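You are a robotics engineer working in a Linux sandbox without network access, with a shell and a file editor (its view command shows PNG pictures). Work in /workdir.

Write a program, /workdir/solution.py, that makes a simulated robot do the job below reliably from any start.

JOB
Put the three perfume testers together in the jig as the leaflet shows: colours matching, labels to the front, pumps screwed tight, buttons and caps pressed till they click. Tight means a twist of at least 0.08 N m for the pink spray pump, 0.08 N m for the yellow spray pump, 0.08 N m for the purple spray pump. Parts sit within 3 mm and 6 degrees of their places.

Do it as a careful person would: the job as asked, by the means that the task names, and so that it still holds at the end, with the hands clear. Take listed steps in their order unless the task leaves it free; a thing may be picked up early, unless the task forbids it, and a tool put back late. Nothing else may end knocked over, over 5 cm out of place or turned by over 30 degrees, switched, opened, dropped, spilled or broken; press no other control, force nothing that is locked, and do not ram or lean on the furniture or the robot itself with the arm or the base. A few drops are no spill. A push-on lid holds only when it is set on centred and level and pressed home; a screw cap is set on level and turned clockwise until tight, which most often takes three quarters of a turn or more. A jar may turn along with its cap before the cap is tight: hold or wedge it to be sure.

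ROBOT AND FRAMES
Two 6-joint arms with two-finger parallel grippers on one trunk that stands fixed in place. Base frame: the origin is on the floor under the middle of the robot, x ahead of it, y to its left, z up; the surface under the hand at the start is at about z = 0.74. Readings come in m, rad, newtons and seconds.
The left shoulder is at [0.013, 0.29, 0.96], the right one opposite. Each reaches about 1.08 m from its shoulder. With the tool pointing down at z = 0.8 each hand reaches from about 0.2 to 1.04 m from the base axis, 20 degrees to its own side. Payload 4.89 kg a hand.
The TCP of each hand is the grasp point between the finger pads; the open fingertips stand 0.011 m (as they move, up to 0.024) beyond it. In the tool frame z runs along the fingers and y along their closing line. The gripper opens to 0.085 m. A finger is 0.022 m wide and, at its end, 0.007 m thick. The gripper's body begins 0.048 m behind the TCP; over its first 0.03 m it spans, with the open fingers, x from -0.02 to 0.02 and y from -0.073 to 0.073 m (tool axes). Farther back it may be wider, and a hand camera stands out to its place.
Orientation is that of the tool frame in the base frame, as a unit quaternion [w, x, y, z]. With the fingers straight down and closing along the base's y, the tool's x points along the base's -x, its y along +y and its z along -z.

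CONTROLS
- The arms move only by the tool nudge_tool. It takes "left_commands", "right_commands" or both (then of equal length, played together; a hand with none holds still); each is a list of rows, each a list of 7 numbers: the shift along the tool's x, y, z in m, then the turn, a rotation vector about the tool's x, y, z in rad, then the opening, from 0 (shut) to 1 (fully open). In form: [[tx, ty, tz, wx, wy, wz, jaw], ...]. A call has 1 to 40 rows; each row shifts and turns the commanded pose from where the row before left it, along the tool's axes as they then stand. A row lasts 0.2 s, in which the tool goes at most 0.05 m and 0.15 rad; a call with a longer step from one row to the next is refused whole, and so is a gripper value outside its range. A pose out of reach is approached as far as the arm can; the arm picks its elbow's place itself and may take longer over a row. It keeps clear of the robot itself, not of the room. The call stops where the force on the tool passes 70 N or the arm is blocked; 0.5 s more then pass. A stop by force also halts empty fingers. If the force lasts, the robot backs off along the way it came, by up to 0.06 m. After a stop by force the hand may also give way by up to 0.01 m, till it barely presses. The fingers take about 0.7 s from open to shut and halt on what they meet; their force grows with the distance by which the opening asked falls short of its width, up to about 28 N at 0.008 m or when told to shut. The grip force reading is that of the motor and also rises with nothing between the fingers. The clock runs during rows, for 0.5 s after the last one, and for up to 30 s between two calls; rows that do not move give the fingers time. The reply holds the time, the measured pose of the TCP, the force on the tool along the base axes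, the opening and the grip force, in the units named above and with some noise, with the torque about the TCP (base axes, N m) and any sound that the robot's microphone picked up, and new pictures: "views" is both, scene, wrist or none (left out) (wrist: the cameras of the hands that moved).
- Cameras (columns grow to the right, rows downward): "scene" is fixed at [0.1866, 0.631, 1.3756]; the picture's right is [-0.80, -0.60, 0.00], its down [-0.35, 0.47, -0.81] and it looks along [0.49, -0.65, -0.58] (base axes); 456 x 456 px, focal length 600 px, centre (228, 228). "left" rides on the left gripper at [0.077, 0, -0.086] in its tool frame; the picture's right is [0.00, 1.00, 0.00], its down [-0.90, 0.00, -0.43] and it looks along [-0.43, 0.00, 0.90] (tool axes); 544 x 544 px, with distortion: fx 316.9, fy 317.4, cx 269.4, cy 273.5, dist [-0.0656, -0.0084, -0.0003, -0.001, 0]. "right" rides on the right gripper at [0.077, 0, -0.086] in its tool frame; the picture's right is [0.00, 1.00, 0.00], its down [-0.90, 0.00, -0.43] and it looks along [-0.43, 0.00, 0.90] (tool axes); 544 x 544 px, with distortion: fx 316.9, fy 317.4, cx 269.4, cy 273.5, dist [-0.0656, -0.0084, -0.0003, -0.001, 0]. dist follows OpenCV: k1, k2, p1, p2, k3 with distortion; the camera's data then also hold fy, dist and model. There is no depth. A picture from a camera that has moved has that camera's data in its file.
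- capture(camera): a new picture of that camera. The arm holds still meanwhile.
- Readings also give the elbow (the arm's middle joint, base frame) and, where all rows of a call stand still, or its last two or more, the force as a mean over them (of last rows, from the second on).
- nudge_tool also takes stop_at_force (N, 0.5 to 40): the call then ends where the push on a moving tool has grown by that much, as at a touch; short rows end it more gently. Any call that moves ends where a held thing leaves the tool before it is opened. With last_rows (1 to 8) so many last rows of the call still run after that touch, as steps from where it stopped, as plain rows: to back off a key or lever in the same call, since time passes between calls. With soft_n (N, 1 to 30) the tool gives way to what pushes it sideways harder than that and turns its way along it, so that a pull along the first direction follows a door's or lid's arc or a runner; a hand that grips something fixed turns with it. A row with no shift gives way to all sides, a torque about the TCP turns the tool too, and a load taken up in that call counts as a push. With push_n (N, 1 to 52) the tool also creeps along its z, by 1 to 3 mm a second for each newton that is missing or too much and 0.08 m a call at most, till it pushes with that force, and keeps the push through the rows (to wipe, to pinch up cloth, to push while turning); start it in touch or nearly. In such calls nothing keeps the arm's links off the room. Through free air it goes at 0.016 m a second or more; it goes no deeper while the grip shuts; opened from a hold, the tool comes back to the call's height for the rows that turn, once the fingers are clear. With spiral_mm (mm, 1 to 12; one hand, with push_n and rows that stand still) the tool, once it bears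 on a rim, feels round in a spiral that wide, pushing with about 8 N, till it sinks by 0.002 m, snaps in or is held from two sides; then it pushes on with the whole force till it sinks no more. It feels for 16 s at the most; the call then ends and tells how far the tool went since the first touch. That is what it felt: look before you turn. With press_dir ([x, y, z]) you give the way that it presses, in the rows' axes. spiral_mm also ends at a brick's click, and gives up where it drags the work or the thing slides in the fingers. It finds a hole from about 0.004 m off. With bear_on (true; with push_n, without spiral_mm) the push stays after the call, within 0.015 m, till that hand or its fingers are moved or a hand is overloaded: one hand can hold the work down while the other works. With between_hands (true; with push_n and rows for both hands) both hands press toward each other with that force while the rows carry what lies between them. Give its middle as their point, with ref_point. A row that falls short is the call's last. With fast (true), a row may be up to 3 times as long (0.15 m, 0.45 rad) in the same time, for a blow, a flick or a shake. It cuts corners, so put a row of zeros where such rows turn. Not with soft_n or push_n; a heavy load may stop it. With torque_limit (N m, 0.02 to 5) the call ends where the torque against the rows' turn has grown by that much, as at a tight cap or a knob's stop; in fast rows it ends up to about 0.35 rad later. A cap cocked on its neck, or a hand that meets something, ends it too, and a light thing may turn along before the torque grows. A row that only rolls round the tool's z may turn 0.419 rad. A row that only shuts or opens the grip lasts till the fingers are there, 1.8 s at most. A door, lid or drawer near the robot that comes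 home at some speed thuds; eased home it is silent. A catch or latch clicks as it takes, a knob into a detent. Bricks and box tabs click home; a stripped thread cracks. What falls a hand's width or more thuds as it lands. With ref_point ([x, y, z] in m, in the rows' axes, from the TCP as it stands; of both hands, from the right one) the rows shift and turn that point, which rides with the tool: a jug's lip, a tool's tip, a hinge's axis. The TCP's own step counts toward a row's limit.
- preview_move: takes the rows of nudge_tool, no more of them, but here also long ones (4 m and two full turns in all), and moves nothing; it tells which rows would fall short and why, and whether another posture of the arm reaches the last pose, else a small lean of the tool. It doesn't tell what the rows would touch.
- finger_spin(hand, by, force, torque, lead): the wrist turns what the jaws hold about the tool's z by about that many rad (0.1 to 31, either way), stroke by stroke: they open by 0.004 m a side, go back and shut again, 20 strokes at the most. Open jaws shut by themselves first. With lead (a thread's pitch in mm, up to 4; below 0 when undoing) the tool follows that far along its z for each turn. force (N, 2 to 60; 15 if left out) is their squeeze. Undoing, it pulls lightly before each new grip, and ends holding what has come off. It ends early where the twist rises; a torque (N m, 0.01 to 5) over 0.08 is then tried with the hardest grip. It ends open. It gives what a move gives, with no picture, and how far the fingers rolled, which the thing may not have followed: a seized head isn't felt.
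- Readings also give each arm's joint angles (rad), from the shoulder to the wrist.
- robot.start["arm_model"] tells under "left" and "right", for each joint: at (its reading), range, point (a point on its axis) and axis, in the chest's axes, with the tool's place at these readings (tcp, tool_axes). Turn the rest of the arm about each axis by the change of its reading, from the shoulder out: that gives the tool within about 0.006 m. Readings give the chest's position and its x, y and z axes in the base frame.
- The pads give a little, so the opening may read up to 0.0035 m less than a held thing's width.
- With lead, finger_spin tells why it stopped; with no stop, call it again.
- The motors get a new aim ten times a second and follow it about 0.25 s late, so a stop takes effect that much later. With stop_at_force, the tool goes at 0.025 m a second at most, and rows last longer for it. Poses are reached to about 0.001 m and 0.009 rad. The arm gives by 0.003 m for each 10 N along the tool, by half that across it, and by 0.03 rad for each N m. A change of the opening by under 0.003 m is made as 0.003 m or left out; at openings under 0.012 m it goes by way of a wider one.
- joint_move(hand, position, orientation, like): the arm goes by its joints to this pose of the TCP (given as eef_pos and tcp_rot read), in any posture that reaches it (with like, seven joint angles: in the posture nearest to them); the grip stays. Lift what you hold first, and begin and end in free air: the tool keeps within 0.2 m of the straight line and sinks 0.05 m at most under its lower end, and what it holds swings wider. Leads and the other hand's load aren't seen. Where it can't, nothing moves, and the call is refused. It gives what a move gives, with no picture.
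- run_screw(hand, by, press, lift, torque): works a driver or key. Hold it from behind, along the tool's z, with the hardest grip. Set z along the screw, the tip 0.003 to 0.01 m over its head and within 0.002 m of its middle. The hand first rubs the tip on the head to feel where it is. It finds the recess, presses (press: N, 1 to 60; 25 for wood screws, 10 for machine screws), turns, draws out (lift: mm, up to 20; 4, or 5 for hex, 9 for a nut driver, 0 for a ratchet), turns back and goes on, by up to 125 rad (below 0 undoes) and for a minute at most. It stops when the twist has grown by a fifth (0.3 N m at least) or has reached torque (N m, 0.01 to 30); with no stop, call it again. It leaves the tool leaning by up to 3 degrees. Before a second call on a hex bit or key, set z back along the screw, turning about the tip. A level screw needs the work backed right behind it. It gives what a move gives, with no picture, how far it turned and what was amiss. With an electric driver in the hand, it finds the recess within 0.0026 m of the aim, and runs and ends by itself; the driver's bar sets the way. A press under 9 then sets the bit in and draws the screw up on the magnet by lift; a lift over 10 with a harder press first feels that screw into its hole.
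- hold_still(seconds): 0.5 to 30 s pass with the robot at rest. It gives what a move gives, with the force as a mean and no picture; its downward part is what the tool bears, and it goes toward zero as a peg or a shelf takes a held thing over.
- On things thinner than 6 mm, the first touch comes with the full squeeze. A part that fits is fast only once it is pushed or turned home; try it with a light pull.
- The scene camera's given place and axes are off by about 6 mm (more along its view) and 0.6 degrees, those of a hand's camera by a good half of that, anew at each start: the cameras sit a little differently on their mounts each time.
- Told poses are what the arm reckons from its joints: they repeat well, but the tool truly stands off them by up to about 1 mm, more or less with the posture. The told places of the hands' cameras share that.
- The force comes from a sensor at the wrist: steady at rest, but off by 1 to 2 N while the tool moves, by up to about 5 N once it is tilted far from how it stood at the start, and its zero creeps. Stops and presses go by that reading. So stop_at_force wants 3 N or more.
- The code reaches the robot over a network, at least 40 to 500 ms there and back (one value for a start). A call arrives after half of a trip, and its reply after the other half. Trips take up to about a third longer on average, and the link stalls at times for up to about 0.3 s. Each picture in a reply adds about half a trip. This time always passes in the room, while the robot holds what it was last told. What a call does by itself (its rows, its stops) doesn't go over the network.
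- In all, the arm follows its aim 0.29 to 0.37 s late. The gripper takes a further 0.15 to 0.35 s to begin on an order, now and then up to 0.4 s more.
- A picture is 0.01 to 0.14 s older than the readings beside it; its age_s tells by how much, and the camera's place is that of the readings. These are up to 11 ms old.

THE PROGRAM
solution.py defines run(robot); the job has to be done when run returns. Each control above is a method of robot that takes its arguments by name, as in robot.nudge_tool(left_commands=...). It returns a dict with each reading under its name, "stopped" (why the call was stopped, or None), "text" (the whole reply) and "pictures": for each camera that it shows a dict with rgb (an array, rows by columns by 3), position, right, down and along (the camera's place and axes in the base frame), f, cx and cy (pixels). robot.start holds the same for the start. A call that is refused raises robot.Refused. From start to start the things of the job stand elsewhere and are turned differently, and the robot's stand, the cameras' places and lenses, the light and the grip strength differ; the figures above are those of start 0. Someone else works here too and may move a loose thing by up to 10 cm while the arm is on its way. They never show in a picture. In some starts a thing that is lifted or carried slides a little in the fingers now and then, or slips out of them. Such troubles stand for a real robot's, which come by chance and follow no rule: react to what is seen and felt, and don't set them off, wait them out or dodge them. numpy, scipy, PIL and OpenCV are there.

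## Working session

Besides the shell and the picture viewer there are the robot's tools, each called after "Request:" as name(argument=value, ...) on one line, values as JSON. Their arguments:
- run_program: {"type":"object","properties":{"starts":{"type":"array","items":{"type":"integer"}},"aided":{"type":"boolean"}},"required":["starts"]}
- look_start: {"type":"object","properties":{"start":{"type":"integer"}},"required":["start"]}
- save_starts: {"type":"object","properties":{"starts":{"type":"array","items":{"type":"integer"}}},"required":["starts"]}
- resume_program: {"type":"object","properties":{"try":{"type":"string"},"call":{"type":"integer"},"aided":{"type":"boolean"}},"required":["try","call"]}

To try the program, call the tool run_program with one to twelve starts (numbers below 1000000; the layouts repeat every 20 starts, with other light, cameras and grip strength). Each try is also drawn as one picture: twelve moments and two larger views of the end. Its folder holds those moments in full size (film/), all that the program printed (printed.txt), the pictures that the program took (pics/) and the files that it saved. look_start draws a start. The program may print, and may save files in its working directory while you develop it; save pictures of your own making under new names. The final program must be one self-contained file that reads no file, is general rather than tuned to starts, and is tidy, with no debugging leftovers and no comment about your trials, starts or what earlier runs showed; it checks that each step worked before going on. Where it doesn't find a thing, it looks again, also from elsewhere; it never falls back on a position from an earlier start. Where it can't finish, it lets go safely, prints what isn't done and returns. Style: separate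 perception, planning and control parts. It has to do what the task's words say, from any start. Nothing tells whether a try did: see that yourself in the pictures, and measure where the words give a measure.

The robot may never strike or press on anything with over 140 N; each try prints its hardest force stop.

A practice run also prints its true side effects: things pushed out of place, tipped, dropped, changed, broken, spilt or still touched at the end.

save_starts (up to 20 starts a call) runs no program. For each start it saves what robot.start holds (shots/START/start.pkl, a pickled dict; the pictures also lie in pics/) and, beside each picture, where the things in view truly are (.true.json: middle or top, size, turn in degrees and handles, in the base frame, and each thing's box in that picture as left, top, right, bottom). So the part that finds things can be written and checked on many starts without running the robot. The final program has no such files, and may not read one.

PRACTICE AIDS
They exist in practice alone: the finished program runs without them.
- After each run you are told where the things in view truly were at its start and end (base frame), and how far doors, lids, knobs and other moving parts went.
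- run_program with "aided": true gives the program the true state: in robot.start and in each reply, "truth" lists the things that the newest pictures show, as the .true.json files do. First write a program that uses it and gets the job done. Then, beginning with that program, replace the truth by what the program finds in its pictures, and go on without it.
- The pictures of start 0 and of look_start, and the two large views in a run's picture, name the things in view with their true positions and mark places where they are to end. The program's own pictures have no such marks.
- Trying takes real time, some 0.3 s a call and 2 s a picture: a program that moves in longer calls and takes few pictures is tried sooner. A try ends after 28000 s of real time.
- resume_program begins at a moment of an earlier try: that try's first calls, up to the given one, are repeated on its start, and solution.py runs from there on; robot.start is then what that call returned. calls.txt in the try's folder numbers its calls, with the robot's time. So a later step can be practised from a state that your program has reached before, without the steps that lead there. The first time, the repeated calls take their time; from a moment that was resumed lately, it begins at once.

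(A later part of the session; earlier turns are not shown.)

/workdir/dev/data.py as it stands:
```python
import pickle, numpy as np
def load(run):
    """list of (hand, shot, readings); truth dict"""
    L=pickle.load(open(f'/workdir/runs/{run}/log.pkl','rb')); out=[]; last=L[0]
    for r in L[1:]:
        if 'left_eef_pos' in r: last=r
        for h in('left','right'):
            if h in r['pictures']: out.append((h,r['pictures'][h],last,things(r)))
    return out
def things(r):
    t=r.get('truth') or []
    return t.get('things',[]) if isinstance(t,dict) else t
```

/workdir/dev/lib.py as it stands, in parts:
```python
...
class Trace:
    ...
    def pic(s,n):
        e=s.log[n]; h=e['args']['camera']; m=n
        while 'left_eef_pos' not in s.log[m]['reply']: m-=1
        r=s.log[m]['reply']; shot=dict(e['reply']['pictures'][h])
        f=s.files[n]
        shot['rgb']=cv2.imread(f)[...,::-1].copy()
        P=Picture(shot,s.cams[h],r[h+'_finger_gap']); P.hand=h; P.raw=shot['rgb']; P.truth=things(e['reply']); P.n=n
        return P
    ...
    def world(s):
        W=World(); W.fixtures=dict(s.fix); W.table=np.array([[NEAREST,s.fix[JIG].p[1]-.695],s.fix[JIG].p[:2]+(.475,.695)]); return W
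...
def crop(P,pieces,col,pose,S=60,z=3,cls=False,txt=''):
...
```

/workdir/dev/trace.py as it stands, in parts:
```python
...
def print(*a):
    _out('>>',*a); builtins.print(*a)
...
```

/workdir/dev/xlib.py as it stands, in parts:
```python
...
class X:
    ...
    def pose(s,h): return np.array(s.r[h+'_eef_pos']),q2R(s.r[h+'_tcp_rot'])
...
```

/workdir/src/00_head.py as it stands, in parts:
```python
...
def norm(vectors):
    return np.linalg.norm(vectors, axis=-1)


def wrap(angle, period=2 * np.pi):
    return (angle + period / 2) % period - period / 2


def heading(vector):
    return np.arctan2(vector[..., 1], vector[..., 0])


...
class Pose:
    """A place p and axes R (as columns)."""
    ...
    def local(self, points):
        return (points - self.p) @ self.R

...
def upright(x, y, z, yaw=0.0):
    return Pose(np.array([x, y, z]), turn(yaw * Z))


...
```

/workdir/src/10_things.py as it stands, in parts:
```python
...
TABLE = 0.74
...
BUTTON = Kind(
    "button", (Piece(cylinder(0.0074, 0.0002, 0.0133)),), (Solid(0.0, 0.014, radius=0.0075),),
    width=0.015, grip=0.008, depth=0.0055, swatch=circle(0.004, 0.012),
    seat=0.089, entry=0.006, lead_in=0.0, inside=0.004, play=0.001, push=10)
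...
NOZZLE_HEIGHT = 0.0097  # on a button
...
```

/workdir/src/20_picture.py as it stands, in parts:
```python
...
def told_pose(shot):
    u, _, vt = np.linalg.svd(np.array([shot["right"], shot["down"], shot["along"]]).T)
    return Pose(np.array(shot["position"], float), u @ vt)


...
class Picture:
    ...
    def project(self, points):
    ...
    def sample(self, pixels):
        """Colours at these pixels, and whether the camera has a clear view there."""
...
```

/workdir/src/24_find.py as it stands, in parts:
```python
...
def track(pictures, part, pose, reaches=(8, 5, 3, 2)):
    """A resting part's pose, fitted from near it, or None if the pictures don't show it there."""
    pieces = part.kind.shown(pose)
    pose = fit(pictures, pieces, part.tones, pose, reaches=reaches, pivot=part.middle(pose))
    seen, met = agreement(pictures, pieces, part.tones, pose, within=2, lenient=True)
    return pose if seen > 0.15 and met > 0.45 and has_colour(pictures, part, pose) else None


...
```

```bash
cd /workdir; cat src/40_control.py src/45_scout.py
```

```text
# ---------------------------------------------------------------------------
# Control
# ---------------------------------------------------------------------------

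SAFE_HEIGHT = 1.04  # the fingers clear the leaflet
PARKED = {hand: np.array([0.45, 0.48 * SIDE[hand], SAFE_HEIGHT, 0.0, 0.0]) for hand in HANDS}
SQUEEZE = 0.01  # an opening this far short of a part's width gives the full grip


class Setback(Exception):
    """A step did not work out; it may be tried again."""


class Arm:
    """Moves one arm by stances, and takes the pictures of its camera."""

    def __init__(self, robot, hand):
        self.robot, self.hand, self.camera = robot, hand, Camera()
        self.reply = robot.start
        self.opening = self.gap
        self.clicked = False
        self.aim = self.stance = None
        self._take_measured()

    @property
    def gap(self):
        return self.reply[f"{self.hand}_finger_gap"]

    @property
    def tool(self):
        axes = Rotation.from_quat(np.roll(self.reply[f"{self.hand}_tcp_rot"], -1)).as_matrix()
        return Pose(np.array(self.reply[f"{self.hand}_eef_pos"]), axes)

    def _take_measured(self):
        """Goes on from the measured pose, after the arm has left the commanded one."""
        self.aim = self.tool
        axes = self.aim.R
        self.stance = unwound(self.hand, np.r_[
            self.aim.p, heading(axes[:, 1]) - np.pi / 2, np.arctan2(axes[2, 0], -axes[2, 2])])

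    def _call(self, control, **arguments):
        try:
            return control(**arguments)
        except self.robot.Refused as refusal:
            self._take_measured()
            raise Setback(str(refusal)) from refusal

    def _poses(self, path, step, swing):
        """Poses along a path of stances, no farther apart than a step and a swing."""
        stances, poses = np.vstack([self.stance, path]), []
        for start, goal in zip(stances, stances[1:]):
            count = np.ceil(max(norm((goal - start)[:3]) / step, norm((goal - start)[3:]) / swing))
            poses += map(tool_pose, np.linspace(start, goal, int(count) + 1)[1:])
        return poses

    def _rows(self, poses):
        steps = [last.inverse() @ pose for last, pose in zip([self.aim] + poses, poses)]
        return [[*step.p.tolist(), *turn_vector(step.R).tolist(), min(float(self.opening) / OPEN, 1.0)]
                for step in steps]

    def _send(self, rows, **options):
        for first in range(0, len(rows), 40):
            options[f"{self.hand}_commands"] = rows[first:first + 40]
            self.reply = self._call(self.robot.nudge_tool, **options)
            self.clicked |= any(sound in str(self.reply.get("heard")) for sound in ("snap", "click"))
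            if self.reply["stopped"]:
                self._take_measured()
                return False
        return True

    def can_follow(self, path):
        rows = self._rows(self._poses(path, 0.1, 0.4) or [self.aim])
        preview = self._call(self.robot.preview_move, **{f"{self.hand}_commands": rows})
        return "fall short" not in preview["text"]

    def move(self, path, step=0.035, rest=1, **options):
        """Goes through stances, then rests for some rows; False if it didn't get there."""
        poses, self.stance = self._poses(path, step, 0.12), np.atleast_2d(path)[-1]
        poses += [tool_pose(self.stance)] * max(rest, not poses)
        rows, self.aim = self._rows(poses), poses[-1]
        if not self._send(rows, **options):
            return False
        miss = self.tool.p - self.aim.p
        twist = turn_vector(self.tool.R @ self.aim.R.T)
        if norm(miss) > 0.012 or norm(twist) > 0.06:
            self._take_measured()
            return False
        self.aim = self.aim.moved((0.9 if norm(miss) > 0.0015 else 0.4) * miss, 0.4 * twist)
        return True

    def go(self, path, **options):
        if not self.move(path, **options):
            raise Setback(self.reply["stopped"] or f"the {self.hand} arm fell short")

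    def rise(self, height, rest=1):
        self.go(raised(self.stance, height), step=0.015, rest=rest)

    def settle(self, stance, within):
        """Goes to a stance and corrects until the TCP is that close to it sideways."""
        for _ in range(7):
            self.go(stance)
            if norm((self.tool.p - stance[:3])[:2]) < within:
                break

    def press(self, stance, force):
        """Creeps toward a stance until something pushes back; True if something did."""
        return not self.move(stance, step=0.02, rest=0, stop_at_force=force)

    def set_opening(self, opening):
        self.opening = opening
        self._send(self._rows([self.aim]))

    def spin(self, angle, **options):
        """Turns what is between the fingers; gives how far they rolled, and if it came tight."""
        self.reply = self._call(self.robot.finger_spin, hand=self.hand, by=angle, **options)
        self.opening = self.gap
        self._take_measured()
        return abs(self.reply.get("fingers rolled", 0.0)), "torque" in str(self.reply["stopped"])

    def look(self):
        shot = self._call(self.robot.capture, camera=self.hand)["pictures"][self.hand]
        self.camera.learn_mount(self.tool, shot)
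        return Picture(shot, self.camera, self.gap)


class Hands:
    """Both arms, of which one at a time is out over the table, and what that one holds."""

    def __init__(self, robot, planner):
        self.planner = planner
        self.arms = {hand: Arm(robot, hand) for hand in HANDS}
        self.arm = self.arms["right"]
        self.held = self.hold = None  # a part, and its pose in the tool's frame

    def raise_both(self):
        for arm in self.arms.values():
            arm.go(raised(arm.stance, max(SAFE_HEIGHT - arm.stance[2], 0)))

    def park(self):
        self.travel(PARKED[self.arm.hand], OPEN)

    def use(self, hand):
        if self.arm.hand != hand:
            self.park()
            self.arm = self.arms[hand]
        return self.arm

    def try_travel(self, goal, opening=None):
        """Goes to a stance by a free route, with what the hand holds; False if there is none."""
        arm, without, load, rest = self.arm, (), None, 2
        if self.held:
            without = (self.held,)
            load = self.hold(np.concatenate([solid.corners() for solid in self.held.kind.solids]))
        routes = self.planner.routes(arm.hand, arm.stance, goal, max(arm.gap, opening or 0), without, load)
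        path = next(filter(arm.can_follow, islice(routes, 30)), None)
        if path is None:
            return False
        if opening is not None and abs(opening - arm.opening) > 0.001:
            if path[0][2] > arm.stance[2]:
                arm.go(path[0], rest=0)
            arm.opening, rest = opening, 3
        arm.go(path, rest=rest)
        return True

    def travel(self, goal, opening=None):
        if not self.try_travel(goal, opening):
            raise Setback(f"there is no free way for the {self.arm.hand} arm")

    def grip(self, part):
        """Shuts the fingers on a part that is between them; False if they didn't meet it."""
        arm, kind, opening = self.arm, part.kind, self.arm.opening
        span = kind.span(arm.tool.inverse() @ part.pose)
        arm.set_opening(span - SQUEEZE)
        if abs(arm.gap - span) > 0.003:
            arm.set_opening(opening)
            return False
        hold = arm.tool.inverse() @ part.pose
        hold = hold.moved(-hold((kind.height / 2 if by_ends(hold) else kind.grip) * Z)[1] * Y)
        self.held, self.hold = part, as_gripped(arm.look(), part, hold)
        return True

    def check_grip(self):
        """Makes sure that the fingers are still kept apart by what they took."""
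        felt = "left the tool" in str(self.arm.reply["stopped"])
        if self.held and (felt or self.arm.gap < self.held.kind.span(self.hold) - SQUEEZE / 2):
            self.held.lose(self.arm.tool @ self.hold)
            self.held = None
            raise Setback("it slipped from the fingers")

    def release(self, pose):
        self.check_grip()
        self.arm.set_opening(self.held.kind.span(self.hold) + RELEASE)
        self.held.pose, self.held = pose, None


# ---------------------------------------------------------------------------
# Looking about
# ---------------------------------------------------------------------------

SURVEY = {"left": [(0.56, 0.1), (0.8, 0.14), (0.82, 0.42), (0.55, 0.4)],
          "right": [(0.56, -0.1), (0.8, -0.14), (0.8, -0.34), (0.55, -0.34)]}
SURVEY_SHIFTS = ((0.0, 0.0, 0.0), (-0.15, -0.03, 0.0), (-0.05, 0.04, 2.0))  # ahead, outward, yaw
HOLLOW = 0.33  # an end with more relief than this is open
JIG_VIEWS = ((0.02, 0.08, 0.13, 0.0), (0.02, -0.08, 0.13, 0.0), (0.0, 0.0, 0.14, 1.4),  # x, y, z, roll
             (0.0, 0.0, 0.16, 2.7), (0.0, 0.0, 0.16, -2.7), (0.0, 0.0, 0.14, -1.4))


class Scout:
    """Takes the hands' cameras to where they see the things, and keeps the world true."""

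    def __init__(self, world, planner, hands):
        self.world, self.planner, self.hands = world, planner, hands
        self.pictures = []  # the latest ones, for as long as nothing has moved

    def look_from(self, hand, stance):
        """A picture from a stance, or None if the hand has no way there."""
        arm = self.hands.use(hand)
        if not self.hands.try_travel(stance, OPEN):
            return None
        self.pictures = self.pictures[-11:] + [arm.look()]
        return self.pictures[-1]

    def look_at(self, point, side, slant, part=None):
        """A picture of a point from a side, or None if no camera gets there."""
        view = self.planner.look(point, side, slant, part)
        return view and self.look_from(*view)

    def survey(self, shift):
        """Pictures of the whole table from above."""
        self.pictures = []
        for hand in HANDS:
            ahead, aside, yaw = np.multiply(shift, (1, SIDE[hand], SIDE[hand]))
            for x, y in SURVEY[hand]:
                self.look_from(hand, np.array([x + ahead, y + aside, SAFE_HEIGHT, yaw, 0.0]))

    def take_stock(self):
        """Finds the fixtures, the true seats of the cameras, and the parts that show."""
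        fixtures = self.world.fixtures
        for shift in SURVEY_SHIFTS:
            self.survey(shift)
            for fixture in (JIG, BLOCK, LEAFLET):
                pose = fixtures.get(fixture) or find_fixture(self.pictures, fixture)
                if pose:
                    fixtures[fixture] = pose
            if len(fixtures) == 3:
                break
        else:
            raise Setback("the jig, the pump block and the leaflet were not all found")
        survey = list(self.pictures)
        self.world.table = find_table(survey)
        first, second = (self.calibrate_camera(hand, survey) for hand in reversed(HANDS))
        fixtures[JIG] = upright(*(first.p + second.p) / 2, (first.yaw + second.yaw) / 2)
        fixtures[BLOCK] = fit(survey, BLOCK.pieces, BLOCK.colour, fixtures[BLOCK])
        self.pictures = survey
        self.find_missing()
        note("survey", self.world)
        for bottle in self.world.parts:
            if bottle.kind is BOTTLE and bottle.pose:
                self.read_label(bottle)

    def calibrate_camera(self, hand, survey):
        """Finds a camera's true seat from pictures of the jig; gives the jig's pose by them."""
        camera, jig = self.hands.arms[hand].camera, self.world.fixtures[JIG]
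        pictures = [picture for picture in survey if picture.camera is camera]
        for *offset, roll in JIG_VIEWS:
            place = jig(np.array(offset))
            stance = np.r_[place, roll and bearing(hand, place) + roll, 0.0]
            if self.planner.clearance(hand, stance[None], OPEN)[0] > 0.025 and self.look_from(hand, stance):
                pictures.append(self.pictures[-1])
        jig = calibrate(camera, pictures, jig)
        if agreement(pictures, JIG.pieces, JIG.colour, jig)[1] < 0.6:
            raise Setback(f"the {hand} camera's pictures of the jig don't agree")
        camera.calibrated = True
        for picture in pictures:
            picture.refresh()
        return jig

    def find_missing(self):
        """Looks in the latest pictures for the parts whose places aren't known."""
        for part in self.world.parts:
            if part.pose is None:
                part.pose = find_part(self.pictures, part, self.world, part.disturbed)

    def look_round(self, part):
        """Looks closely from three sides at the place where a part was last known to be."""
        self.pictures, place = [], np.r_[part.lost_at[:2], TABLE + 0.08]
        for side in (np.pi, np.pi / 2, -np.pi / 2):
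            if not self.look_at(place, side, 0.25):
                self.look_at(place, np.pi - np.sin(side), 0.7)
        self.notice_moves(self.pictures)
        self.find_missing()
        seat = self.world.seat(part)
        if part.pose is None and self.pictures and norm((part.lost_at - seat.p)[:2]) < 0.03:
            part.pose = track(self.pictures, part, seat)
        note("refound", part, part.pose)

    def locate(self, part):
        """Looks for a part where it went astray, then all over the table, then where it shows."""
        if part.disturbed:
            if part.pose:
                part.lose()
            self.look_round(part)
        for shift in SURVEY_SHIFTS:
            if part.pose is None:
                self.survey(shift)
                self.notice_moves(self.pictures)
                self.find_missing()
        if part.pose and part.disturbed and norm((part.middle() - part.lost_at)[:2]) > 0.05:
            part.lose()
            self.look_round(part)
        if part.pose is None:
            raise Setback("it was not found")

    def notice_moves(self, pictures, but=None):
        """Takes note of loose parts that are seen away from their places; True if any are."""
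        moved = False
        for part in self.world.parts:
            if part.pose and not part.fitted and part is not but:
                pose = moved_to(pictures, part, self.world)
                if pose:
                    note("moved", part, pose)
                    part.lose()
                    part.pose, moved = pose, True
        return moved

    def follow(self, part, pictures, within):
        """A part's pose in new pictures; it has to be about where it was."""
        pose = track(pictures, part, part.pose)
        if pose is None or norm(part.middle(pose) - part.middle()) > within:
            part.lose()
            raise Setback("it is not where it was")
        return pose

    def look_again(self, part, side, slant):
        """A picture of a loose part from a side, or None; it mustn't show the part elsewhere."""
        picture = self.look_at(part.middle(), side, slant, part)
        if picture and moved_to([picture], part, self.world):
            part.lose()
            raise Setback("it is not where it was")
        return picture

    def read_label(self, bottle):
        """Turns a bottle's pose to its label, if that shows; gives the signs of its sides."""
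        signs = label_signs(self.pictures, self.world, bottle)
        pose = turned_to_label(bottle.pose, signs)
        bottle.pose, bottle.faced = pose or bottle.pose, bool(pose)
        return signs

    def find_label(self, bottle):
        """Looks at a bottle's sides, the least known first, for as long as its label is in doubt."""
        sides, tried = bottle.pose.yaw + np.pi + np.arange(4) * np.pi / 2, np.zeros(4)
        while True:
            signs = self.read_label(bottle)
            note("label", bottle, signs, bottle.faced)
            if bottle.faced or tried.all():
                return
            quarter = (3 * abs(signs) + 0.3 * np.cos(sides) + 10 * tried).argmin()
            tried[quarter] = 1
            self.look_again(bottle, sides[quarter], 0.75)

    def find_nozzle(self, button):
        """Looks round a button until its nozzle shows, and turns its pose to suit."""
        for side in (np.pi, np.pi / 2, -np.pi / 2, 0.0):
            picture = self.look_again(button, side, 0.75)
            seen = picture and track([picture], button, button.pose)
            pose = seen and turned_to_nozzle(picture, seen, 1.15)
            note("nozzle", button, side, pose)
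            if pose:
                button.pose, button.faced = pose, True
                return

    def find_open_end(self, part):
        """Looks at the ends of a cap or button, and turns its pose to suit."""
        sides = heading(part.pose.axis) + np.array([0, np.pi]) if part.pose.lies else [np.pi]
        for side in sides:
            self.look_again(part, side, 0.8 if part.pose.lies else 0.25)
        ways = (part.pose, end_over_end(part, part.pose))
        relief = [end_relief(self.pictures[-len(sides):], self.world, part, pose) for pose in ways]
        note("relief", part, relief)
        part.pose = ways[np.argmax([HOLLOW if value is None else value for value in relief])]
        part.oriented = True

    def orient(self, part):
        """Finds out what a part's outline doesn't tell: which end is open, which side is its front."""
        if part.kind in (BUTTON, CAP) and not part.oriented and (part.pose.lies or part.disturbed):
            self.find_open_end(part)
        if part.kind is BOTTLE and not part.faced and part.pose.stands:
            self.find_label(part)
        if part.kind is BUTTON and not part.faced and part.pose.stands:
            self.find_nozzle(part)

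    def confirm(self, part):
        """Makes sure that a part has stayed on its tester, a bottle with its label to the front."""
        seat = self.world.seat(part)
        self.pictures = [self.hands.arm.look()]
        note("done", part, self.pictures[0])
        for side in (np.pi, 2.0, -2.0):
            pose = track(self.pictures[-1:], part, seat)
            if pose and norm(pose.p - seat.p) < 0.004:
                break
            self.look_at(part.middle(), side, 0.5, part)
        else:
            self.survey(SURVEY_SHIFTS[0])
            elsewhere = find_part(self.pictures, part, self.world)
            if elsewhere:
                part.lose(elsewhere)
                raise Setback("it did not stay on its tester")
        if part.kind is BOTTLE:
            self.look_at(part.middle(), seat.yaw + np.pi, 0.75, part)
            note("front", part, label_signs(self.pictures[-1:], self.world, part))
            if label_signs(self.pictures[-1:], self.world, part)[0] < 0:
                part.faced = False
                raise Setback("its label is not to the front")
```

```bash
cd /workdir; cat src/50_job.py
```

```text
# ---------------------------------------------------------------------------
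# The job
# ---------------------------------------------------------------------------

TIGHT = 0.13  # N m; the job asks for 0.08
THREAD = 9.0  # a pump that is tight after less of a turn than this has jammed
TOUCH, GUIDE = 5, 14  # N: to feel a contact, and to slide down a lead-in
ATTEMPTS = 10


class Job:
    def __init__(self, robot):
        self.world = World()
        self.planner = Planner(self.world)
        self.hands = Hands(robot, self.planner)
        self.scout = Scout(self.world, self.planner, self.hands)

    def pick(self, part, grasp):
        """Homes in on a part by the hand's camera, grips it and lifts it."""
        arm = self.hands.use(grasp.hand)
        self.hands.travel(raised(grasp.stance, HOVER), grasp.opening)
        self.scout.pictures = []
        for within in (0.008, 0.002):
            above = arm.look()
            part.pose = self.scout.follow(part, [above], within)
            note("hover", part, part.pose, above)
            stance = self.planner.adjusted(grasp, part)
            arm.settle(raised(stance, HOVER), 0.0008)
        if self.scout.notice_moves([above], but=part):
            raise Setback("another part has been moved")
        if arm.press(stance, 6):
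            part.lose()
            raise Setback("the fingers met something")
        arm.settle(stance, 0.001)
        between = arm.look()
        self.scout.follow(part, [between], 0.003)
        part.pose = self.scout.follow(part, [above, between], 0.003)
        note("last", part, part.pose, between)
        if not self.hands.grip(part):
            part.lose()
            raise Setback("the fingers did not close on it")
        note("shut", part, self.hands.hold)
        arm.rise(max(HOVER, 0.02 - part.kind.lowest), rest=2)
        self.check_hold()

    def check_hold(self):
        """Looks at the held part; gives the picture, and whether the part has slid."""
        hands = self.hands
        hands.check_grip()
        picture = hands.arm.look()
        note("was", hands.held, hands.hold, picture)
        hands.hold, slid = in_hand(picture, hands.held, hands.hold)
        note("held", hands.held, hands.hold, slid, picture)
        return picture, slid

    def carry(self, choose, height):
        """Brings the held part over a stance chosen to suit its hold; gives that and a picture."""
        hands = self.hands
        for _ in range(4):
            cost, stance = choose(hands.arm.hand, hands.held, hands.hold)
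            if not np.isfinite(cost):
                raise Setback("it can't be placed as it is held")
            hands.travel(raised(stance, height))
            picture, slid = self.check_hold()
            if not slid:
                return stance, picture
        raise Setback("it doesn't stay put in the fingers")

    def let_go(self, stance):
        """Lowers the held part toward a stance until it touches, and leaves it there."""
        hands, arm, part = self.hands, self.hands.arm, self.hands.held
        arm.press(stance, 3)
        hands.release(arm.tool @ hands.hold)
        part.lose()
        arm.rise(HOVER)

    def set_down(self):
        """Puts the held part where it can be picked up again."""
        height = max(0.03, 0.015 - self.hands.held.kind.lowest)
        stance, _ = self.carry(self.planner.way_station, height)
        self.hands.arm.settle(raised(stance, height), 0.0006)
        self.let_go(raised(stance, -0.001))

    def lower(self, stance, force):
        """Lowers the held part until it meets a force; gives its height over the stance."""
        arm = self.hands.arm
        touched = arm.press(raised(stance, -0.012), force)
        self.hands.check_grip()
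        if not touched and force == TOUCH:
            raise Setback("it met nothing where its seat should be")
        note("touch" if force == TOUCH else "push", self.hands.held, arm.tool.p[2] - stance[2], arm.clicked)
        return arm.tool.p[2] - stance[2]

    def click(self, stance):
        """Presses the held part home, if it is of a kind that clicks; False if it didn't."""
        arm, push = self.hands.arm, self.hands.held.kind.push
        for force in (push, 1.5 * push):
            if push and not arm.clicked:
                self.lower(stance, force)
        return arm.clicked or not push

    def feel_in(self, seat, errors):
        """Taps the held part on its seat with some errors of aim in turn; True if it goes in."""
        hands, arm, kind = self.hands, self.hands.arm, self.hands.held.kind
        yaw = arm.stance[3]
        for number, (ahead, aside, twist) in enumerate(errors):
            aim = seat.moved(turn(yaw * Z) @ (ahead, aside, 0.0), twist * Z)
            stance = self.planner.seatings(arm.hand, hands.held, hands.hold, aim, yaw)[0]
            if number == 0:
                arm.settle(raised(stance, kind.entry + 0.005), 0.0005)
            else:
                clear = max(arm.stance[2] - stance[2], kind.lead_in + 0.002, kind.inside) + 0.004
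                arm.go([raised(arm.stance, stance[2] + clear - arm.stance[2]), raised(stance, clear)])
            height = self.lower(stance, TOUCH)
            if height <= kind.inside or arm.clicked:
                return self.click(stance)
            if height < kind.lead_in:  # if this push fails, it may have swung the part
                return self.lower(stance, GUIDE) <= kind.inside and self.click(stance)
        return False

    def insert(self, part):
        """Puts the held part on its tester, with a look at both before each round of taps."""
        self.hands.arm.clicked = False
        for phase, count in enumerate((5, 5, 9, 14, 28)):
            _, picture = self.carry(self.planner.fitting, part.kind.entry + SIGHTING)
            seat = seat_seen(picture, part, self.world)
            note("sight", part, seat.p - self.world.seat(part).p)
            if self.feel_in(seat, taps(part.kind, count, phase)):
                return self.hands.release(seat)
        raise Setback("it would not go in")

    def screw(self, pump):
        """Turns a pump that sits on its bottle's neck until it is tight."""
        arm, loose = self.hands.arm, pump.pose.moved(0.004 * Z)
        stance = self.planner.side_stances(pump, loose, arm.stance[3], np.array(0.0))
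        if abs(arm.stance[4]) > 0.1:
            arm.go([raised(arm.stance, 0.025), raised(stance, 0.025)], step=0.015)
        arm.settle(stance, 0.0008)
        turned, undone = 0.0, False
        for _ in range(5):
            rolled, tight = arm.spin(20, force=20, torque=TIGHT, lead=2)
            note("spin", pump, rolled, tight)
            turned += rolled
            if tight and (turned > THREAD or undone):
                return
            if tight:
                arm.spin(-turned - 1, force=40, lead=-2)
                turned, undone = 0.0, True
        raise Setback("it did not come tight")

    def assemble(self, part):
        """One attempt to take a part to its tester, or at least to a better place."""
        self.scout.locate(part)
        self.scout.orient(part)
        grasp = self.planner.grasp(part)
        if grasp is None:
            part.lose()
            raise Setback("no grasp reaches it")
        note("grasp", part, grasp.hand, grasp.stance, grasp.opening, grasp.direct)
        self.planner.tried.append((part, grasp))
        self.pick(part, grasp)
        if not grasp.direct:
            return self.set_down()
        self.insert(part)
        if part.kind is PUMP:
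            self.screw(part)
        self.hands.arm.rise(0.06, rest=2)
        self.scout.confirm(part)
        part.fitted = True

    def empty_hand(self):
        """After a setback: puts down what is still held; if need be, right where the hand is."""
        hands = self.hands
        for way in (self.set_down, self.set_down, lambda: self.let_go(raised(hands.arm.stance, -0.3))):
            try:
                hands.check_grip()
                if hands.held:
                    way()
            except Setback as setback:
                print(f"  {setback}")

    def fit_part(self, part):
        for _ in range(ATTEMPTS):
            try:
                self.assemble(part)
            except Setback as setback:
                print(f"{part}: {setback}")
                self.empty_hand()
            if part.fitted:
                return
        raise Setback(f"the {part} could not be fitted")

    def run(self):
        try:
            self.hands.raise_both()
            self.scout.take_stock()
            for part in self.world.parts:
                self.fit_part(part)
        except Setback as setback:
            print(f"Stopping: {setback}")
        try:
            self.hands.park()
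        except Setback as setback:
            print(f"The hand is not parked: {setback}")
        undone = [str(part) for part in self.world.parts if not part.fitted]
        print("Not done: " + ", ".join(undone) if undone else "All three testers are together.")


def run(robot):
    Job(robot).run()
```

```bash
cd /workdir; cat dev/t_noz2.py; cat dev/lib.py; grep -n "nozzle" runs/019_start*/out.txt | cut -c1-200 | head -80
```

```text
exec(open('dev/lib.py').read())
from t_slides import true_of, mid
import collections
def nozzle(picture,pose):
    angles=heading(pose.local(picture.eye.p))+np.radians(np.arange(-64,65,2))
    ring=BUTTON.width/2*np.c_[np.cos(angles),np.sin(angles),0*angles]
    rgb,clear=picture.sample(picture.project(pose(ring+np.array([0.0062,0.0097,0.0127])[:,None,None]*Z)))
    below,level,above=np.log(rgb.mean(-1))
    dark=(np.minimum(below,above)-level)*clear.all(0)
    w=np.maximum(dark-dark.max()/2,0)+1e-9
    return dark.max(),angles@w/w.sum()-np.pi,angles[32]-np.pi,np.degrees(np.sqrt((angles-angles@w/w.sum())**2@w/w.sum()))
R=[]
for run in sorted(os.path.basename(d) for d in glob.glob('runs/01[78]_*')):
    T=Trace(run); W=T.world(); part=W.parts[6]
    held={nt[0]:nt for nt in T.notes if nt[1]=='held' and nt[2]=='button'}
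    for n in T.shots:
        if n<30: continue
        e=T.log[n]; eye=told_pose(e['reply']['pictures'][e['args']['camera']]).p; P=None
        for t in things(e['reply']):
            if t['name']!='spray button' or t['tilt']>3: continue
            c=np.array(t['centre']); d=norm(eye-c); 
            if d>.36: continue
            if n in held and d<.16:
                P=P or T.pic(n); pose=P.tool@Pose(*held[n][5][0]); tag='held'
            elif c[2]<.748:
                P=P or T.pic(n); pose=track([P],part,upright(c[0],c[1],TABLE)); tag='%.2f'%(round(d/.06)*.06)
                if pose is None: continue
            else: continue
            sl=np.arccos((eye-c)[2]/d)
            if sl<.35 or sl>1.05: continue
            q=turned_to_nozzle(P,pose,0.7 if tag=='held' else 1.15); true=np.radians(t['yaw']+90)
            R.append((tag,'steep' if sl<.6 else 'slant',q is not None,np.degrees(wrap(q.yaw-true)) if q else 0,abs(np.degrees(wrap(true-heading(c-eye)))),0,run,n))
pickle.dump(R,open('/tmp/noz.pkl','wb'))
for key in sorted({r[:2] for r in R}):
    r=np.array([q[2:6] for q in R if q[:2]==key]); o=[]
    for lo,hi in((0,30),(30,50),(50,70),(75,181)):
        m=r[(r[:,2]>=lo)&(r[:,2]<hi)]
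        if len(m): o.append(f"{lo}: {m[:,0].sum():.0f}/{len(m)} e {np.sort(abs(m[:,1]))[-3:].round(1)}" )
    print(key,' | '.join(o))
import sys,glob,os; sys.path[:0]=['/workdir/dev','/workdir']
for f in sorted(glob.glob('/workdir/src/*.py')): exec(compile(open(f).read(),f,'exec'))
from data import *; from mont import mont
np.set_printoptions(precision=4, suppress=True, linewidth=170)
def q2R(q): return Rotation.from_quat([q[1],q[2],q[3],q[0]]).as_matrix()
def pics(run):
    cams={}; out=[]
    for h,p,r,T in load(run):
        cams.setdefault(h,Camera()).learn_mount(Pose(np.array(r[h+'_eef_pos']),q2R(r[h+'_tcp_rot'])),p)
        P=Picture(p,cams[h],r[h+'_finger_gap']); P.hand=h; P.raw=p['rgb']; P.truth=T; out.append(P)
    return out
COL={'table':(60,30,0),'white':(255,255,255),'wood':(0,80,140),'yellow':(0,255,255),'pink':(60,60,255),'purple':(255,0,150)}
def classes(P):
    im=sum(likeness(c,P.rgb)[...,None]*np.array(v) for c,v in COL.items())
    im[P.clear<1]=(0,90,0); return np.clip(im,0,255).astype(np.uint8)
class Trace:
    def __init__(s,run):
        s.run=run; d=pickle.load(open(f'/workdir/runs/{run}/trace.pkl','rb')); s.log={e['n']:e for e in d['log']}; s.notes=d['notes']
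        s.cams={h:Camera() for h in HANDS}; s.fix={}
        for h in HANDS: s.cams[h].mount=Pose(*d['mounts'][h]) if 'mounts' in d else s.mount0(h)
        for n in s.notes:
            if n[1]=='survey':
                s.survey_n=n[0]; s.fix={f:Pose(*n[2][f.name]) for f in (JIG,BLOCK,LEAFLET) if f.name in n[2]}
                for h,(p,R,t) in n[3].items(): c=s.cams[h]; c.seat=Pose(p,R); c.table_tint=t; c.calibrated=True
        s.shots=[n for n,e in s.log.items() if e['call']=='capture']
        fs=sorted((f for f in glob.glob(f'/workdir/runs/{run}/pics/*.png') if '/000_' not in f),key=lambda f:int(os.path.basename(f).split('_')[0])); s.files=dict(zip(s.shots,fs))
    def mount0(s,h):
        n=[n for n,e in s.log.items() if e['call']=='capture' and e['args']['camera']==h][0]; r=s.log[n-1]['reply']
        return Pose(np.array(r[h+'_eef_pos']),q2R(r[h+'_tcp_rot'])).inverse()@told_pose(s.log[n]['reply']['pictures'][h])
    def pic(s,n):
        e=s.log[n]; h=e['args']['camera']; m=n
        while 'left_eef_pos' not in s.log[m]['reply']: m-=1
        r=s.log[m]['reply']; shot=dict(e['reply']['pictures'][h])
        f=s.files[n]
        shot['rgb']=cv2.imread(f)[...,::-1].copy()
        P=Picture(shot,s.cams[h],r[h+'_finger_gap']); P.hand=h; P.raw=shot['rgb']; P.truth=things(e['reply']); P.n=n
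        return P
    def recal(s):
        cal=[s.pic(n) for n in s.shots if n<=s.survey_n]; js=[]
        for h in HANDS:
            c=s.cams[h]; c.seat=Pose(np.zeros(3),np.eye(3)); c.calibrated=False; V=[p for p in cal if p.hand==h]; [p.refresh() for p in V]
            js.append(calibrate(c,V,s.fix[JIG])); c.calibrated=True
        s.fix[JIG]=upright(*(js[0].p+js[1].p)/2,(js[0].yaw+js[1].yaw)/2); return s
    def world(s):
        W=World(); W.fixtures=dict(s.fix); W.table=np.array([[NEAREST,s.fix[JIG].p[1]-.695],s.fix[JIG].p[:2]+(.475,.695)]); return W
KIND={k.name:k for k in KINDS}
def crop(P,pieces,col,pose,S=60,z=3,cls=False,txt=''):
    c=P.project(pose(pieces[0].vertices.mean(0))); im=cv2.getRectSubPix(classes(P) if cls else P.raw[...,::-1].copy(),(2*S+1,2*S+1),(float(c[0]),float(c[1])))
    im=cv2.resize(im,None,fx=z,fy=z,interpolation=cv2.INTER_CUBIC)
    for pc in pieces:
        e=find_edges(P,pc,col,pose,3)
        for u,s,f,o in zip(P.project(e.points),e.seen,e.found,e.offsets):
            cv2.circle(im,tuple(int(round(x)) for x in (u-c+S+.5)*z-.5),1,(0,255,0) if f and abs(o)<1.5 else (0,0,255) if s else (255,0,0),-1)
    cv2.putText(im,str(txt),(3,14),0,.5,(255,255,255))
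    return im
runs/019_start61/out.txt:92:[233 492s] nozzle pink button 3.1416 None
runs/019_start61/out.txt:93:[236 496s] nozzle pink button 1.5708 err [-0.6  0.5  0. ] tilt 0/0 dyaw -0
runs/019_start61/out.txt:104:[266 530s] nozzle yellow button 3.1416 err [-0.2  1.1  0. ] tilt 0/0 dyaw 1
runs/019_start61/out.txt:115:[296 563s] nozzle purple button 3.1416 None
runs/019_start61/out.txt:116:[299 567s] nozzle purple button 1.5708 err [-0.3  1.   0. ] tilt 0/0 dyaw 0
runs/019_start62/out.txt:89:[230 487s] nozzle pink button 3.1416 None
runs/019_start62/out.txt:90:[233 492s] nozzle pink button 1.5708 None
runs/019_start62/out.txt:91:[236 499s] nozzle pink button -1.5708 err [ 1.9 -0.1  0. ] tilt 0/0 dyaw 1
runs/019_start62/out.txt:99:[270 550s] nozzle pink button 3.1416 None
runs/019_start62/out.txt:100:[273 554s] nozzle pink button 1.5708 None
runs/019_start62/out.txt:101:[276 560s] nozzle pink button -1.5708 err [ 1.1 -0.2  0. ] tilt 0/0 dyaw 7
runs/019_start62/out.txt:112:[300 589s] nozzle yellow button 3.1416 err [2.1 0.5 0. ] tilt 0/0 dyaw 2
runs/019_start62/out.txt:123:[326 619s] nozzle purple button 3.1416 None
runs/019_start62/out.txt:124:[329 623s] nozzle purple button 1.5708 err [1.7 1.3 0. ] tilt 0/0 dyaw 0
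runs/019_start67/out.txt:92:[231 490s] nozzle pink button 3.1416 None
runs/019_start67/out.txt:93:[234 494s] nozzle pink button 1.5708 None
runs/019_start67/out.txt:94:[237 501s] nozzle pink button -1.5708 None
runs/019_start67/out.txt:95:[240 506s] nozzle pink button 0.0 err [ 0.5 -0.1  0. ] tilt 0/0 dyaw -1
runs/019_start67/out.txt:101:[268 550s] nozzle pink button 3.1416 None
runs/019_start67/out.txt:102:[271 554s] nozzle pink button 1.5708 None
runs/019_start67/out.txt:103:[274 561s] nozzle pink button -1.5708 err [-0.2 -0.1  0. ] tilt 0/0 dyaw 2
runs/019_start67/out.txt:114:[298 591s] nozzle yellow button 3.1416 err [-0.5 -0.4  0. ] tilt 0/0 dyaw -4
runs/019_start67/out.txt:125:[324 620s] nozzle purple button 3.1416 err [-0.4 -0.6  0. ] tilt 0/0 dyaw -1
runs/019_start74/out.txt:104:[286 578s] nozzle pink button 3.1416 err [ 1.3 -0.3  0. ] tilt 0/0 dyaw -0
runs/019_start74/out.txt:115:[313 608s] nozzle yellow button 3.1416 err [ 1.  -0.4  0. ] tilt 0/0 dyaw 1
runs/019_start74/out.txt:126:[338 636s] nozzle purple button 3.1416 None
runs/019_start74/out.txt:127:[341 640s] nozzle purple button 1.5708 None
runs/019_start74/out.txt:128:[344 647s] nozzle purple button -1.5708 None
runs/019_start74/out.txt:129:[347 651s] nozzle purple button 0.0 err [ 1.1 -0.2  0. ] tilt 0/0 dyaw 0
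runs/019_start75/out.txt:92:[244 515s] nozzle pink button 3.1416 None
runs/019_start75/out.txt:93:[247 520s] nozzle pink button 1.5708 None
runs/019_start75/out.txt:94:[250 527s] nozzle pink button -1.5708 err [-0.5  1.5  0. ] tilt 0/0 dyaw 5
runs/019_start75/out.txt:107:[278 563s] nozzle yellow button 3.1416 err [0.9 1.  0. ] tilt 0/0 dyaw -0
runs/019_start75/out.txt:118:[302 591s] nozzle purple button 3.1416 err [1.1 1.1 0. ] tilt 0/0 dyaw 3
runs/019_start76/out.txt:99:[258 565s] nozzle pink button 3.1416 err [-0.1 -1.3  0. ] tilt 0/0 dyaw -1
runs/019_start76/out.txt:110:[288 603s] nozzle yellow button 3.1416 err [-0.  -0.8  0. ] tilt 0/0 dyaw 2
runs/019_start76/out.txt:121:[312 633s] nozzle purple button 3.1416 None
runs/019_start76/out.txt:122:[315 638s] nozzle purple button 1.5708 None
runs/019_start76/out.txt:123:[318 646s] nozzle purple button -1.5708 None
runs/019_start76/out.txt:124:[323 657s] nozzle purple button 0.0 None
runs/019_start76/out.txt:131:[352 706s] nozzle purple button 3.1416 None
runs/019_start76/out.txt:132:[355 711s] nozzle purple button 1.5708 None
runs/019_start76/out.txt:133:[358 718s] nozzle purple button -1.5708 None
runs/019_start76/out.txt:134:[363 729s] nozzle purple button 0.0 None
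runs/019_start77/out.txt:98:[254 498s] nozzle pink button 3.1416 err [-0.1 -0.2  0. ] tilt 0/0 dyaw 0
runs/019_start77/out.txt:109:[280 525s] nozzle yellow button 3.1416 None
runs/019_start77/out.txt:110:[283 529s] nozzle yellow button 1.5708 None
runs/019_start77/out.txt:111:[286 536s] nozzle yellow button -1.5708 None
runs/019_start77/out.txt:112:[289 540s] nozzle yellow button 0.0 None
runs/019_start77/out.txt:123:[315 571s] nozzle purple button 3.1416 err [-0.4 -0.3  0. ] tilt 0/0 dyaw -1
runs/019_start79/out.txt:93:[242 494s] nozzle pink button 3.1416 None
runs/019_start79/out.txt:94:[245 498s] nozzle pink button 1.5708 None
runs/019_start79/out.txt:95:[248 505s] nozzle pink button -1.5708 None
runs/019_start79/out.txt:96:[251 509s] nozzle pink button 0.0 err [ 1.4 -0.3  0. ] tilt 0/0 dyaw -0
runs/019_start79/out.txt:107:[279 542s] nozzle yellow button 3.1416 err [-0.3  0.4  0. ] tilt 0/0 dyaw 5
runs/019_start79/out.txt:118:[307 571s] nozzle purple button 3.1416 err [ 0.4 -0.3  0. ] tilt 0/0 dyaw -1
runs/019_start86/out.txt:89:[228 526s] nozzle pink button 3.1416 err [ 0.2 -1.1  0. ] tilt 0/0 dyaw 2
runs/019_start86/out.txt:100:[252 559s] nozzle yellow button 3.1416 None
runs/019_start86/out.txt:101:[255 564s] nozzle yellow button 1.5708 None
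runs/019_start86/out.txt:102:[258 571s] nozzle yellow button -1.5708 err [ 0.2 -1.6  0. ] tilt 0/0 dyaw 0
runs/019_start86/out.txt:113:[282 604s] nozzle purple button 3.1416 err [-0.1 -0.8  0. ] tilt 0/0 dyaw -2
runs/019_start90/out.txt:96:[241 538s] nozzle pink button 3.1416 err [-0.1  0.2  0. ] tilt 0/0 dyaw 1
runs/019_start90/out.txt:107:[265 568s] nozzle yellow button 3.1416 None
runs/019_start90/out.txt:108:[268 573s] nozzle yellow button 1.5708 err [-0.4  0.2  0. ] tilt 0/0 dyaw -3
runs/019_start90/out.txt:119:[292 605s] nozzle purple button 3.1416 err [-0.3  0.8  0. ] tilt 0/0 dyaw 1
```

```bash
cd /workdir; cat dev/trace.py; ls runs/019_start77 runs/019_start77/pics | head -30
```

```text
# ======== development only ========
import pickle, traceback, builtins, time as _time
np.set_printoptions(precision=4, suppress=True, linewidth=200)
_LOG=[]; _NOTES=[]; _S={'n':0,'t':0,'truth':[],'job':None}
def _out(*a):
    with open('out.txt','a') as f: builtins.print(f"[{_S['n']} {_S['t']:.0f}s]",*a,file=f)
def print(*a):
    _out('>>',*a); builtins.print(*a)
def _things(r):
    t=r.get('truth') or []
    return t.get('things',[]) if isinstance(t,dict) else t
_COLS={'rose':'pink','mimosa':'yellow','violet':'purple','spray':'white'}
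def _true(part,pose,T=None):
    T=[t for t in (T or _S['truth']) if t['name'].endswith(part.kind.name) and _COLS.get(t['name'].split()[0],t['name'].split()[0])==part.colour]
    if not T or pose is None: return 'no truth'
    lo=min(s.low for s in part.kind.solids); hi=max(s.high for s in part.kind.solids); c=pose((lo+hi)/2*Z)
    t=min(T,key=lambda t:norm(c-t['centre']))
    s=f"err {((c-t['centre'])*1000).round(1)} tilt {np.degrees(np.arccos(np.clip(pose.axis[2],-1,1))):.0f}/{t['tilt']}"
    if part.kind in(BOTTLE,BUTTON): s+=f" dyaw {wrap(np.degrees(pose.yaw)-t['yaw']-90,360):.0f}"
    elif t['tilt']>45: s+=f" dyaw {wrap(np.degrees(heading(pose.axis))-t['yaw'],360):.0f}"
    return s
def note(what,*a):
    if what=='survey':
        W=a[0]; T=[t for e in _LOG if e['call']=='capture' for t in _things(e['reply'])]
        _out('table',W.table.ravel())
        for f,p in W.fixtures.items(): _out(f.name,p.p,round(p.yaw,4))
        for h,arm in _S['job'].hands.arms.items(): _out('seat',h,arm.camera.seat.p*1000,turn_vector(arm.camera.seat.R)*1000)
        for p in W.parts: _out('  ',p,p.pose and p.pose.p.round(3),_true(p,p.pose,T))
        _NOTES.append((_S['n'],what,{f.name:(p.p,p.R) for f,p in W.fixtures.items()},{h:(arm.camera.seat.p,arm.camera.seat.R,arm.camera.table_tint) for h,arm in _S['job'].hands.arms.items()}))
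        return
    part=a[0]; o=[]; pic=a[-1] if isinstance(a[-1],Picture) else None
    for x in a[1:]:
        if isinstance(x,Picture): continue
        if isinstance(x,Pose):
            if what in('held','shut','was'): o.append(f"[{(x.p*1000).round(1)} {np.degrees(np.arctan2(x.axis[0],-x.axis[2])):.1f} {_true(part,(pic or _S['job'].hands.arm).tool@x)}]")
            else: o.append(_true(part,x))
        else: o.append(round(x,4) if isinstance(x,float) else x)
    if what=='done': o.append(_true(part,part.pose))
    if what!='was': _out(what,part.tester,part.kind.name,*o)
    _NOTES.append((_S['n'],what,part.kind.name,part.tester,part.pose and (part.pose.p,part.pose.R),[(x.p,x.R) for x in a[1:] if isinstance(x,Pose)]))
class _Spy:
    def __init__(s,robot): s._r=robot; s.start=robot.start; s.Refused=robot.Refused
    def __getattr__(s,name):
        def call(**k):
            r=getattr(s._r,name)(**k); _S['n']+=1; _S['t']=r.get('time_s',_S['t'])
            if _things(r): _S['truth']=_things(r)
            _LOG.append({'n':_S['n'],'call':name,'args':k,'reply':{q:(v if q!='pictures' else {h:{a:b for a,b in p.items() if a!='rgb'} for h,p in v.items()}) for q,v in r.items()}})
            extra=[l for l in r['text'].split('\n') if l and not l.startswith(('left_','right_','chest','time_s','left joints','right joints','stopped in row','fingers rolled','strokes','stops so far'))]
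            if name!='capture' and extra and extra not in(['heard: snap'],['every row is in reach']): _out('   !',name,[e[:200] for e in extra])
            elif r.get('stopped') and 'as was asked' not in r['stopped']: _out('   !',name,r['stopped'])
            return r
        return call
def run(robot):
    t0=_time.process_time()
    try:
        _S['job']=Job(_Spy(robot)); _S['job'].run()
    except Exception: _out(traceback.format_exc()); builtins.print('CRASH')
    _out('cpu',round(_time.process_time()-t0))
    pickle.dump({'log':_LOG,'notes':_NOTES,'mounts':{h:(a.camera.mount.p,a.camera.mount.R) for h,a in _S['job'].hands.arms.items()}},open('trace.pkl','wb'))

runs/019_start77:
calls.txt
film
film.png
out.txt
pics
printed.txt
solution.py
trace.pkl

runs/019_start77/pics:
000_left.json
000_left.png
000_right.json
000_right.png
000_scene.json
000_scene.png
008_left.json
008_left.png
011_left.json
011_left.png
015_left.json
015_left.png
018_left.json
018_left.png
024_right.json
024_right.png
028_right.json
028_right.png
031_right.json
```

```bash
cd /workdir; cat > dev/t_noz3.py <<'EOF'
exec(open('dev/lib.py').read())
ims=[]
for run in sorted(os.path.basename(d) for d in glob.glob('runs/019_*')):
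    T=Trace(run); W=T.world(); part=W.parts[6]
    for nt in T.notes:
        if nt[1]!='nozzle' or nt[5]: continue
        n=nt[0]
        if T.log[n]['call']!='capture': print(run,n,'no picture'); continue
        P=T.pic(n); pose=Pose(*nt[4])
        bs=[t for t in P.truth if t['name']=='spray button']
        if not bs: print(run,n,'not in view'); continue
        t=min(bs,key=lambda t:norm(pose.p-t['centre'])); c=np.array(t['centre'])
        off=np.degrees(wrap(np.radians(t['yaw']+90)-heading(c-P.eye.p)))
        if abs(off)>62: continue
        seen=track([P],part,pose)
        d=None
        if seen:
            angles=heading(seen.local(P.eye.p))+np.linspace(-1.15,1.15,61)
            ring=BUTTON.width/2*np.c_[np.cos(angles),np.sin(angles),0*angles]
            rgb,clear=P.sample(P.project(seen(ring+(NOZZLE_HEIGHT+np.array([-0.0035,0,0.003]))[:,None,None]*Z)))
            b,l,a=np.log(rgb.mean(-1)); dark=(np.minimum(b,a)-l)*clear.all(0); d=(dark.max().round(2),dark[[0,-1]].round(2),np.degrees(np.linspace(-1.15,1.15,61)[dark.argmax()]).round())
        print(run,n,'off',round(off),'dist',norm(P.eye.p-c).round(3),'moved',(norm((pose.p-c)[:2])*1000).round(1),'seen',bool(seen),d)
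        ims.append(crop(P,BUTTON.pieces,'white',seen or pose,S=22,z=6,txt=f'{run[-2:]} {n} {off:.0f}'))
rows=[np.hstack((ims[i:i+5]+[ims[0]*0]*5)[:5]) for i in range(0,len(ims),5)]
cv2.imwrite('v/noz3.png',np.vstack(rows))
EOF
python3 dev/t_noz3.py
```

```text
019_start67 237 off 50 dist 0.239 moved 0.8 seen True (np.float32(0.29), array([-0.01,  0.04], dtype=float32), np.float64(57.0))
019_start76 318 off -7 dist 0.288 moved 0.8 seen True (np.float32(0.24), array([-0.06, -0.18], dtype=float32), np.float64(-9.0))
019_start76 358 off -8 dist 0.288 moved 1.1 seen True (np.float32(0.22), array([-0.06, -0.15], dtype=float32), np.float64(-7.0))
019_start77 289 off 11 dist 0.283 moved 0.5 seen True (np.float32(0.2), array([-0.11, -0.09], dtype=float32), np.float64(13.0))
```

```bash
cd /workdir; cat > dev/t_noz4.py <<'EOF'
exec(open('dev/lib.py').read())
R=[]
for run in sorted(os.path.basename(d) for d in glob.glob('runs/01[789]_*')):
    T=Trace(run); W=T.world(); part=W.parts[6]
    for n in T.shots:
        if n<30: continue
        e=T.log[n]; eye=told_pose(e['reply']['pictures'][e['args']['camera']]).p; P=None
        for t in things(e['reply']):
            if t['name']!='spray button' or t['tilt']>3: continue
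            c=np.array(t['centre']); d=norm(eye-c)
            if d>.36 or d<.2 or c[2]>.748: continue
            sl=np.arccos((eye-c)[2]/d)
            if sl<.6 or sl>.95: continue
            P=P or T.pic(n); seen=track([P],part,upright(c[0],c[1],TABLE))
            if seen is None: continue
            sw=np.linspace(-1.15,1.15,61)
            angles=heading(seen.local(P.eye.p))+sw
            ring=BUTTON.width/2*np.c_[np.cos(angles),np.sin(angles),0*angles]
            rgb,clear=P.sample(P.project(seen(ring+(NOZZLE_HEIGHT+np.array([-0.0035,0,0.003]))[:,None,None]*Z)))
            b,l,a=np.log(rgb.mean(-1)); dark=(np.minimum(b,a)-l)*clear.all(0)
            off=np.degrees(wrap(np.radians(t['yaw']+90)-heading(c-P.eye.p)))
            R.append((off,dark.max(),max(dark[[0,-1]]),np.degrees(sw[dark.argmax()]),d,np.median(dark),int(run[-2:]),n))
R=np.array(R); np.save('/tmp/noz4.npy',R)
ok=R[:,2]<.8*R[:,1]
for lo,hi in((0,30),(30,50),(50,70),(70,90),(90,181)):
    m=(abs(R[:,0])>=lo)&(abs(R[:,0])<hi)
    print(lo,hi,m.sum(),(m&ok).sum(),'min',np.sort(R[m&ok,1])[:8].round(2),'max',np.sort(R[m&ok,1])[-8:].round(2))
EOF
python3 dev/t_noz4.py
```

```text
0 30 130 128 min [0.14 0.16 0.18 0.2  0.2  0.2  0.22 0.23] max [0.98 1.01 1.04 1.04 1.1  1.1  1.2  1.27]
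30 50 79 75 min [0.01 0.12 0.12 0.13 0.17 0.18 0.2  0.21] max [0.64 0.65 0.67 0.71 0.72 0.72 0.73 0.82]
50 70 124 37 min [0.01 0.03 0.03 0.05 0.05 0.07 0.1  0.12] max [0.37 0.46 0.48 0.49 0.5  0.55 0.57 0.58]
70 90 102 55 min [-0.07 -0.06 -0.05 -0.05 -0.05 -0.04 -0.04 -0.04] max [0.04 0.08 0.09 0.12 0.2  0.24 0.26 0.4 ]
90 181 401 306 min [-0.08 -0.08 -0.08 -0.07 -0.07 -0.07 -0.07 -0.07] max [0.04 0.04 0.04 0.05 0.05 0.05 0.05 0.08]
```

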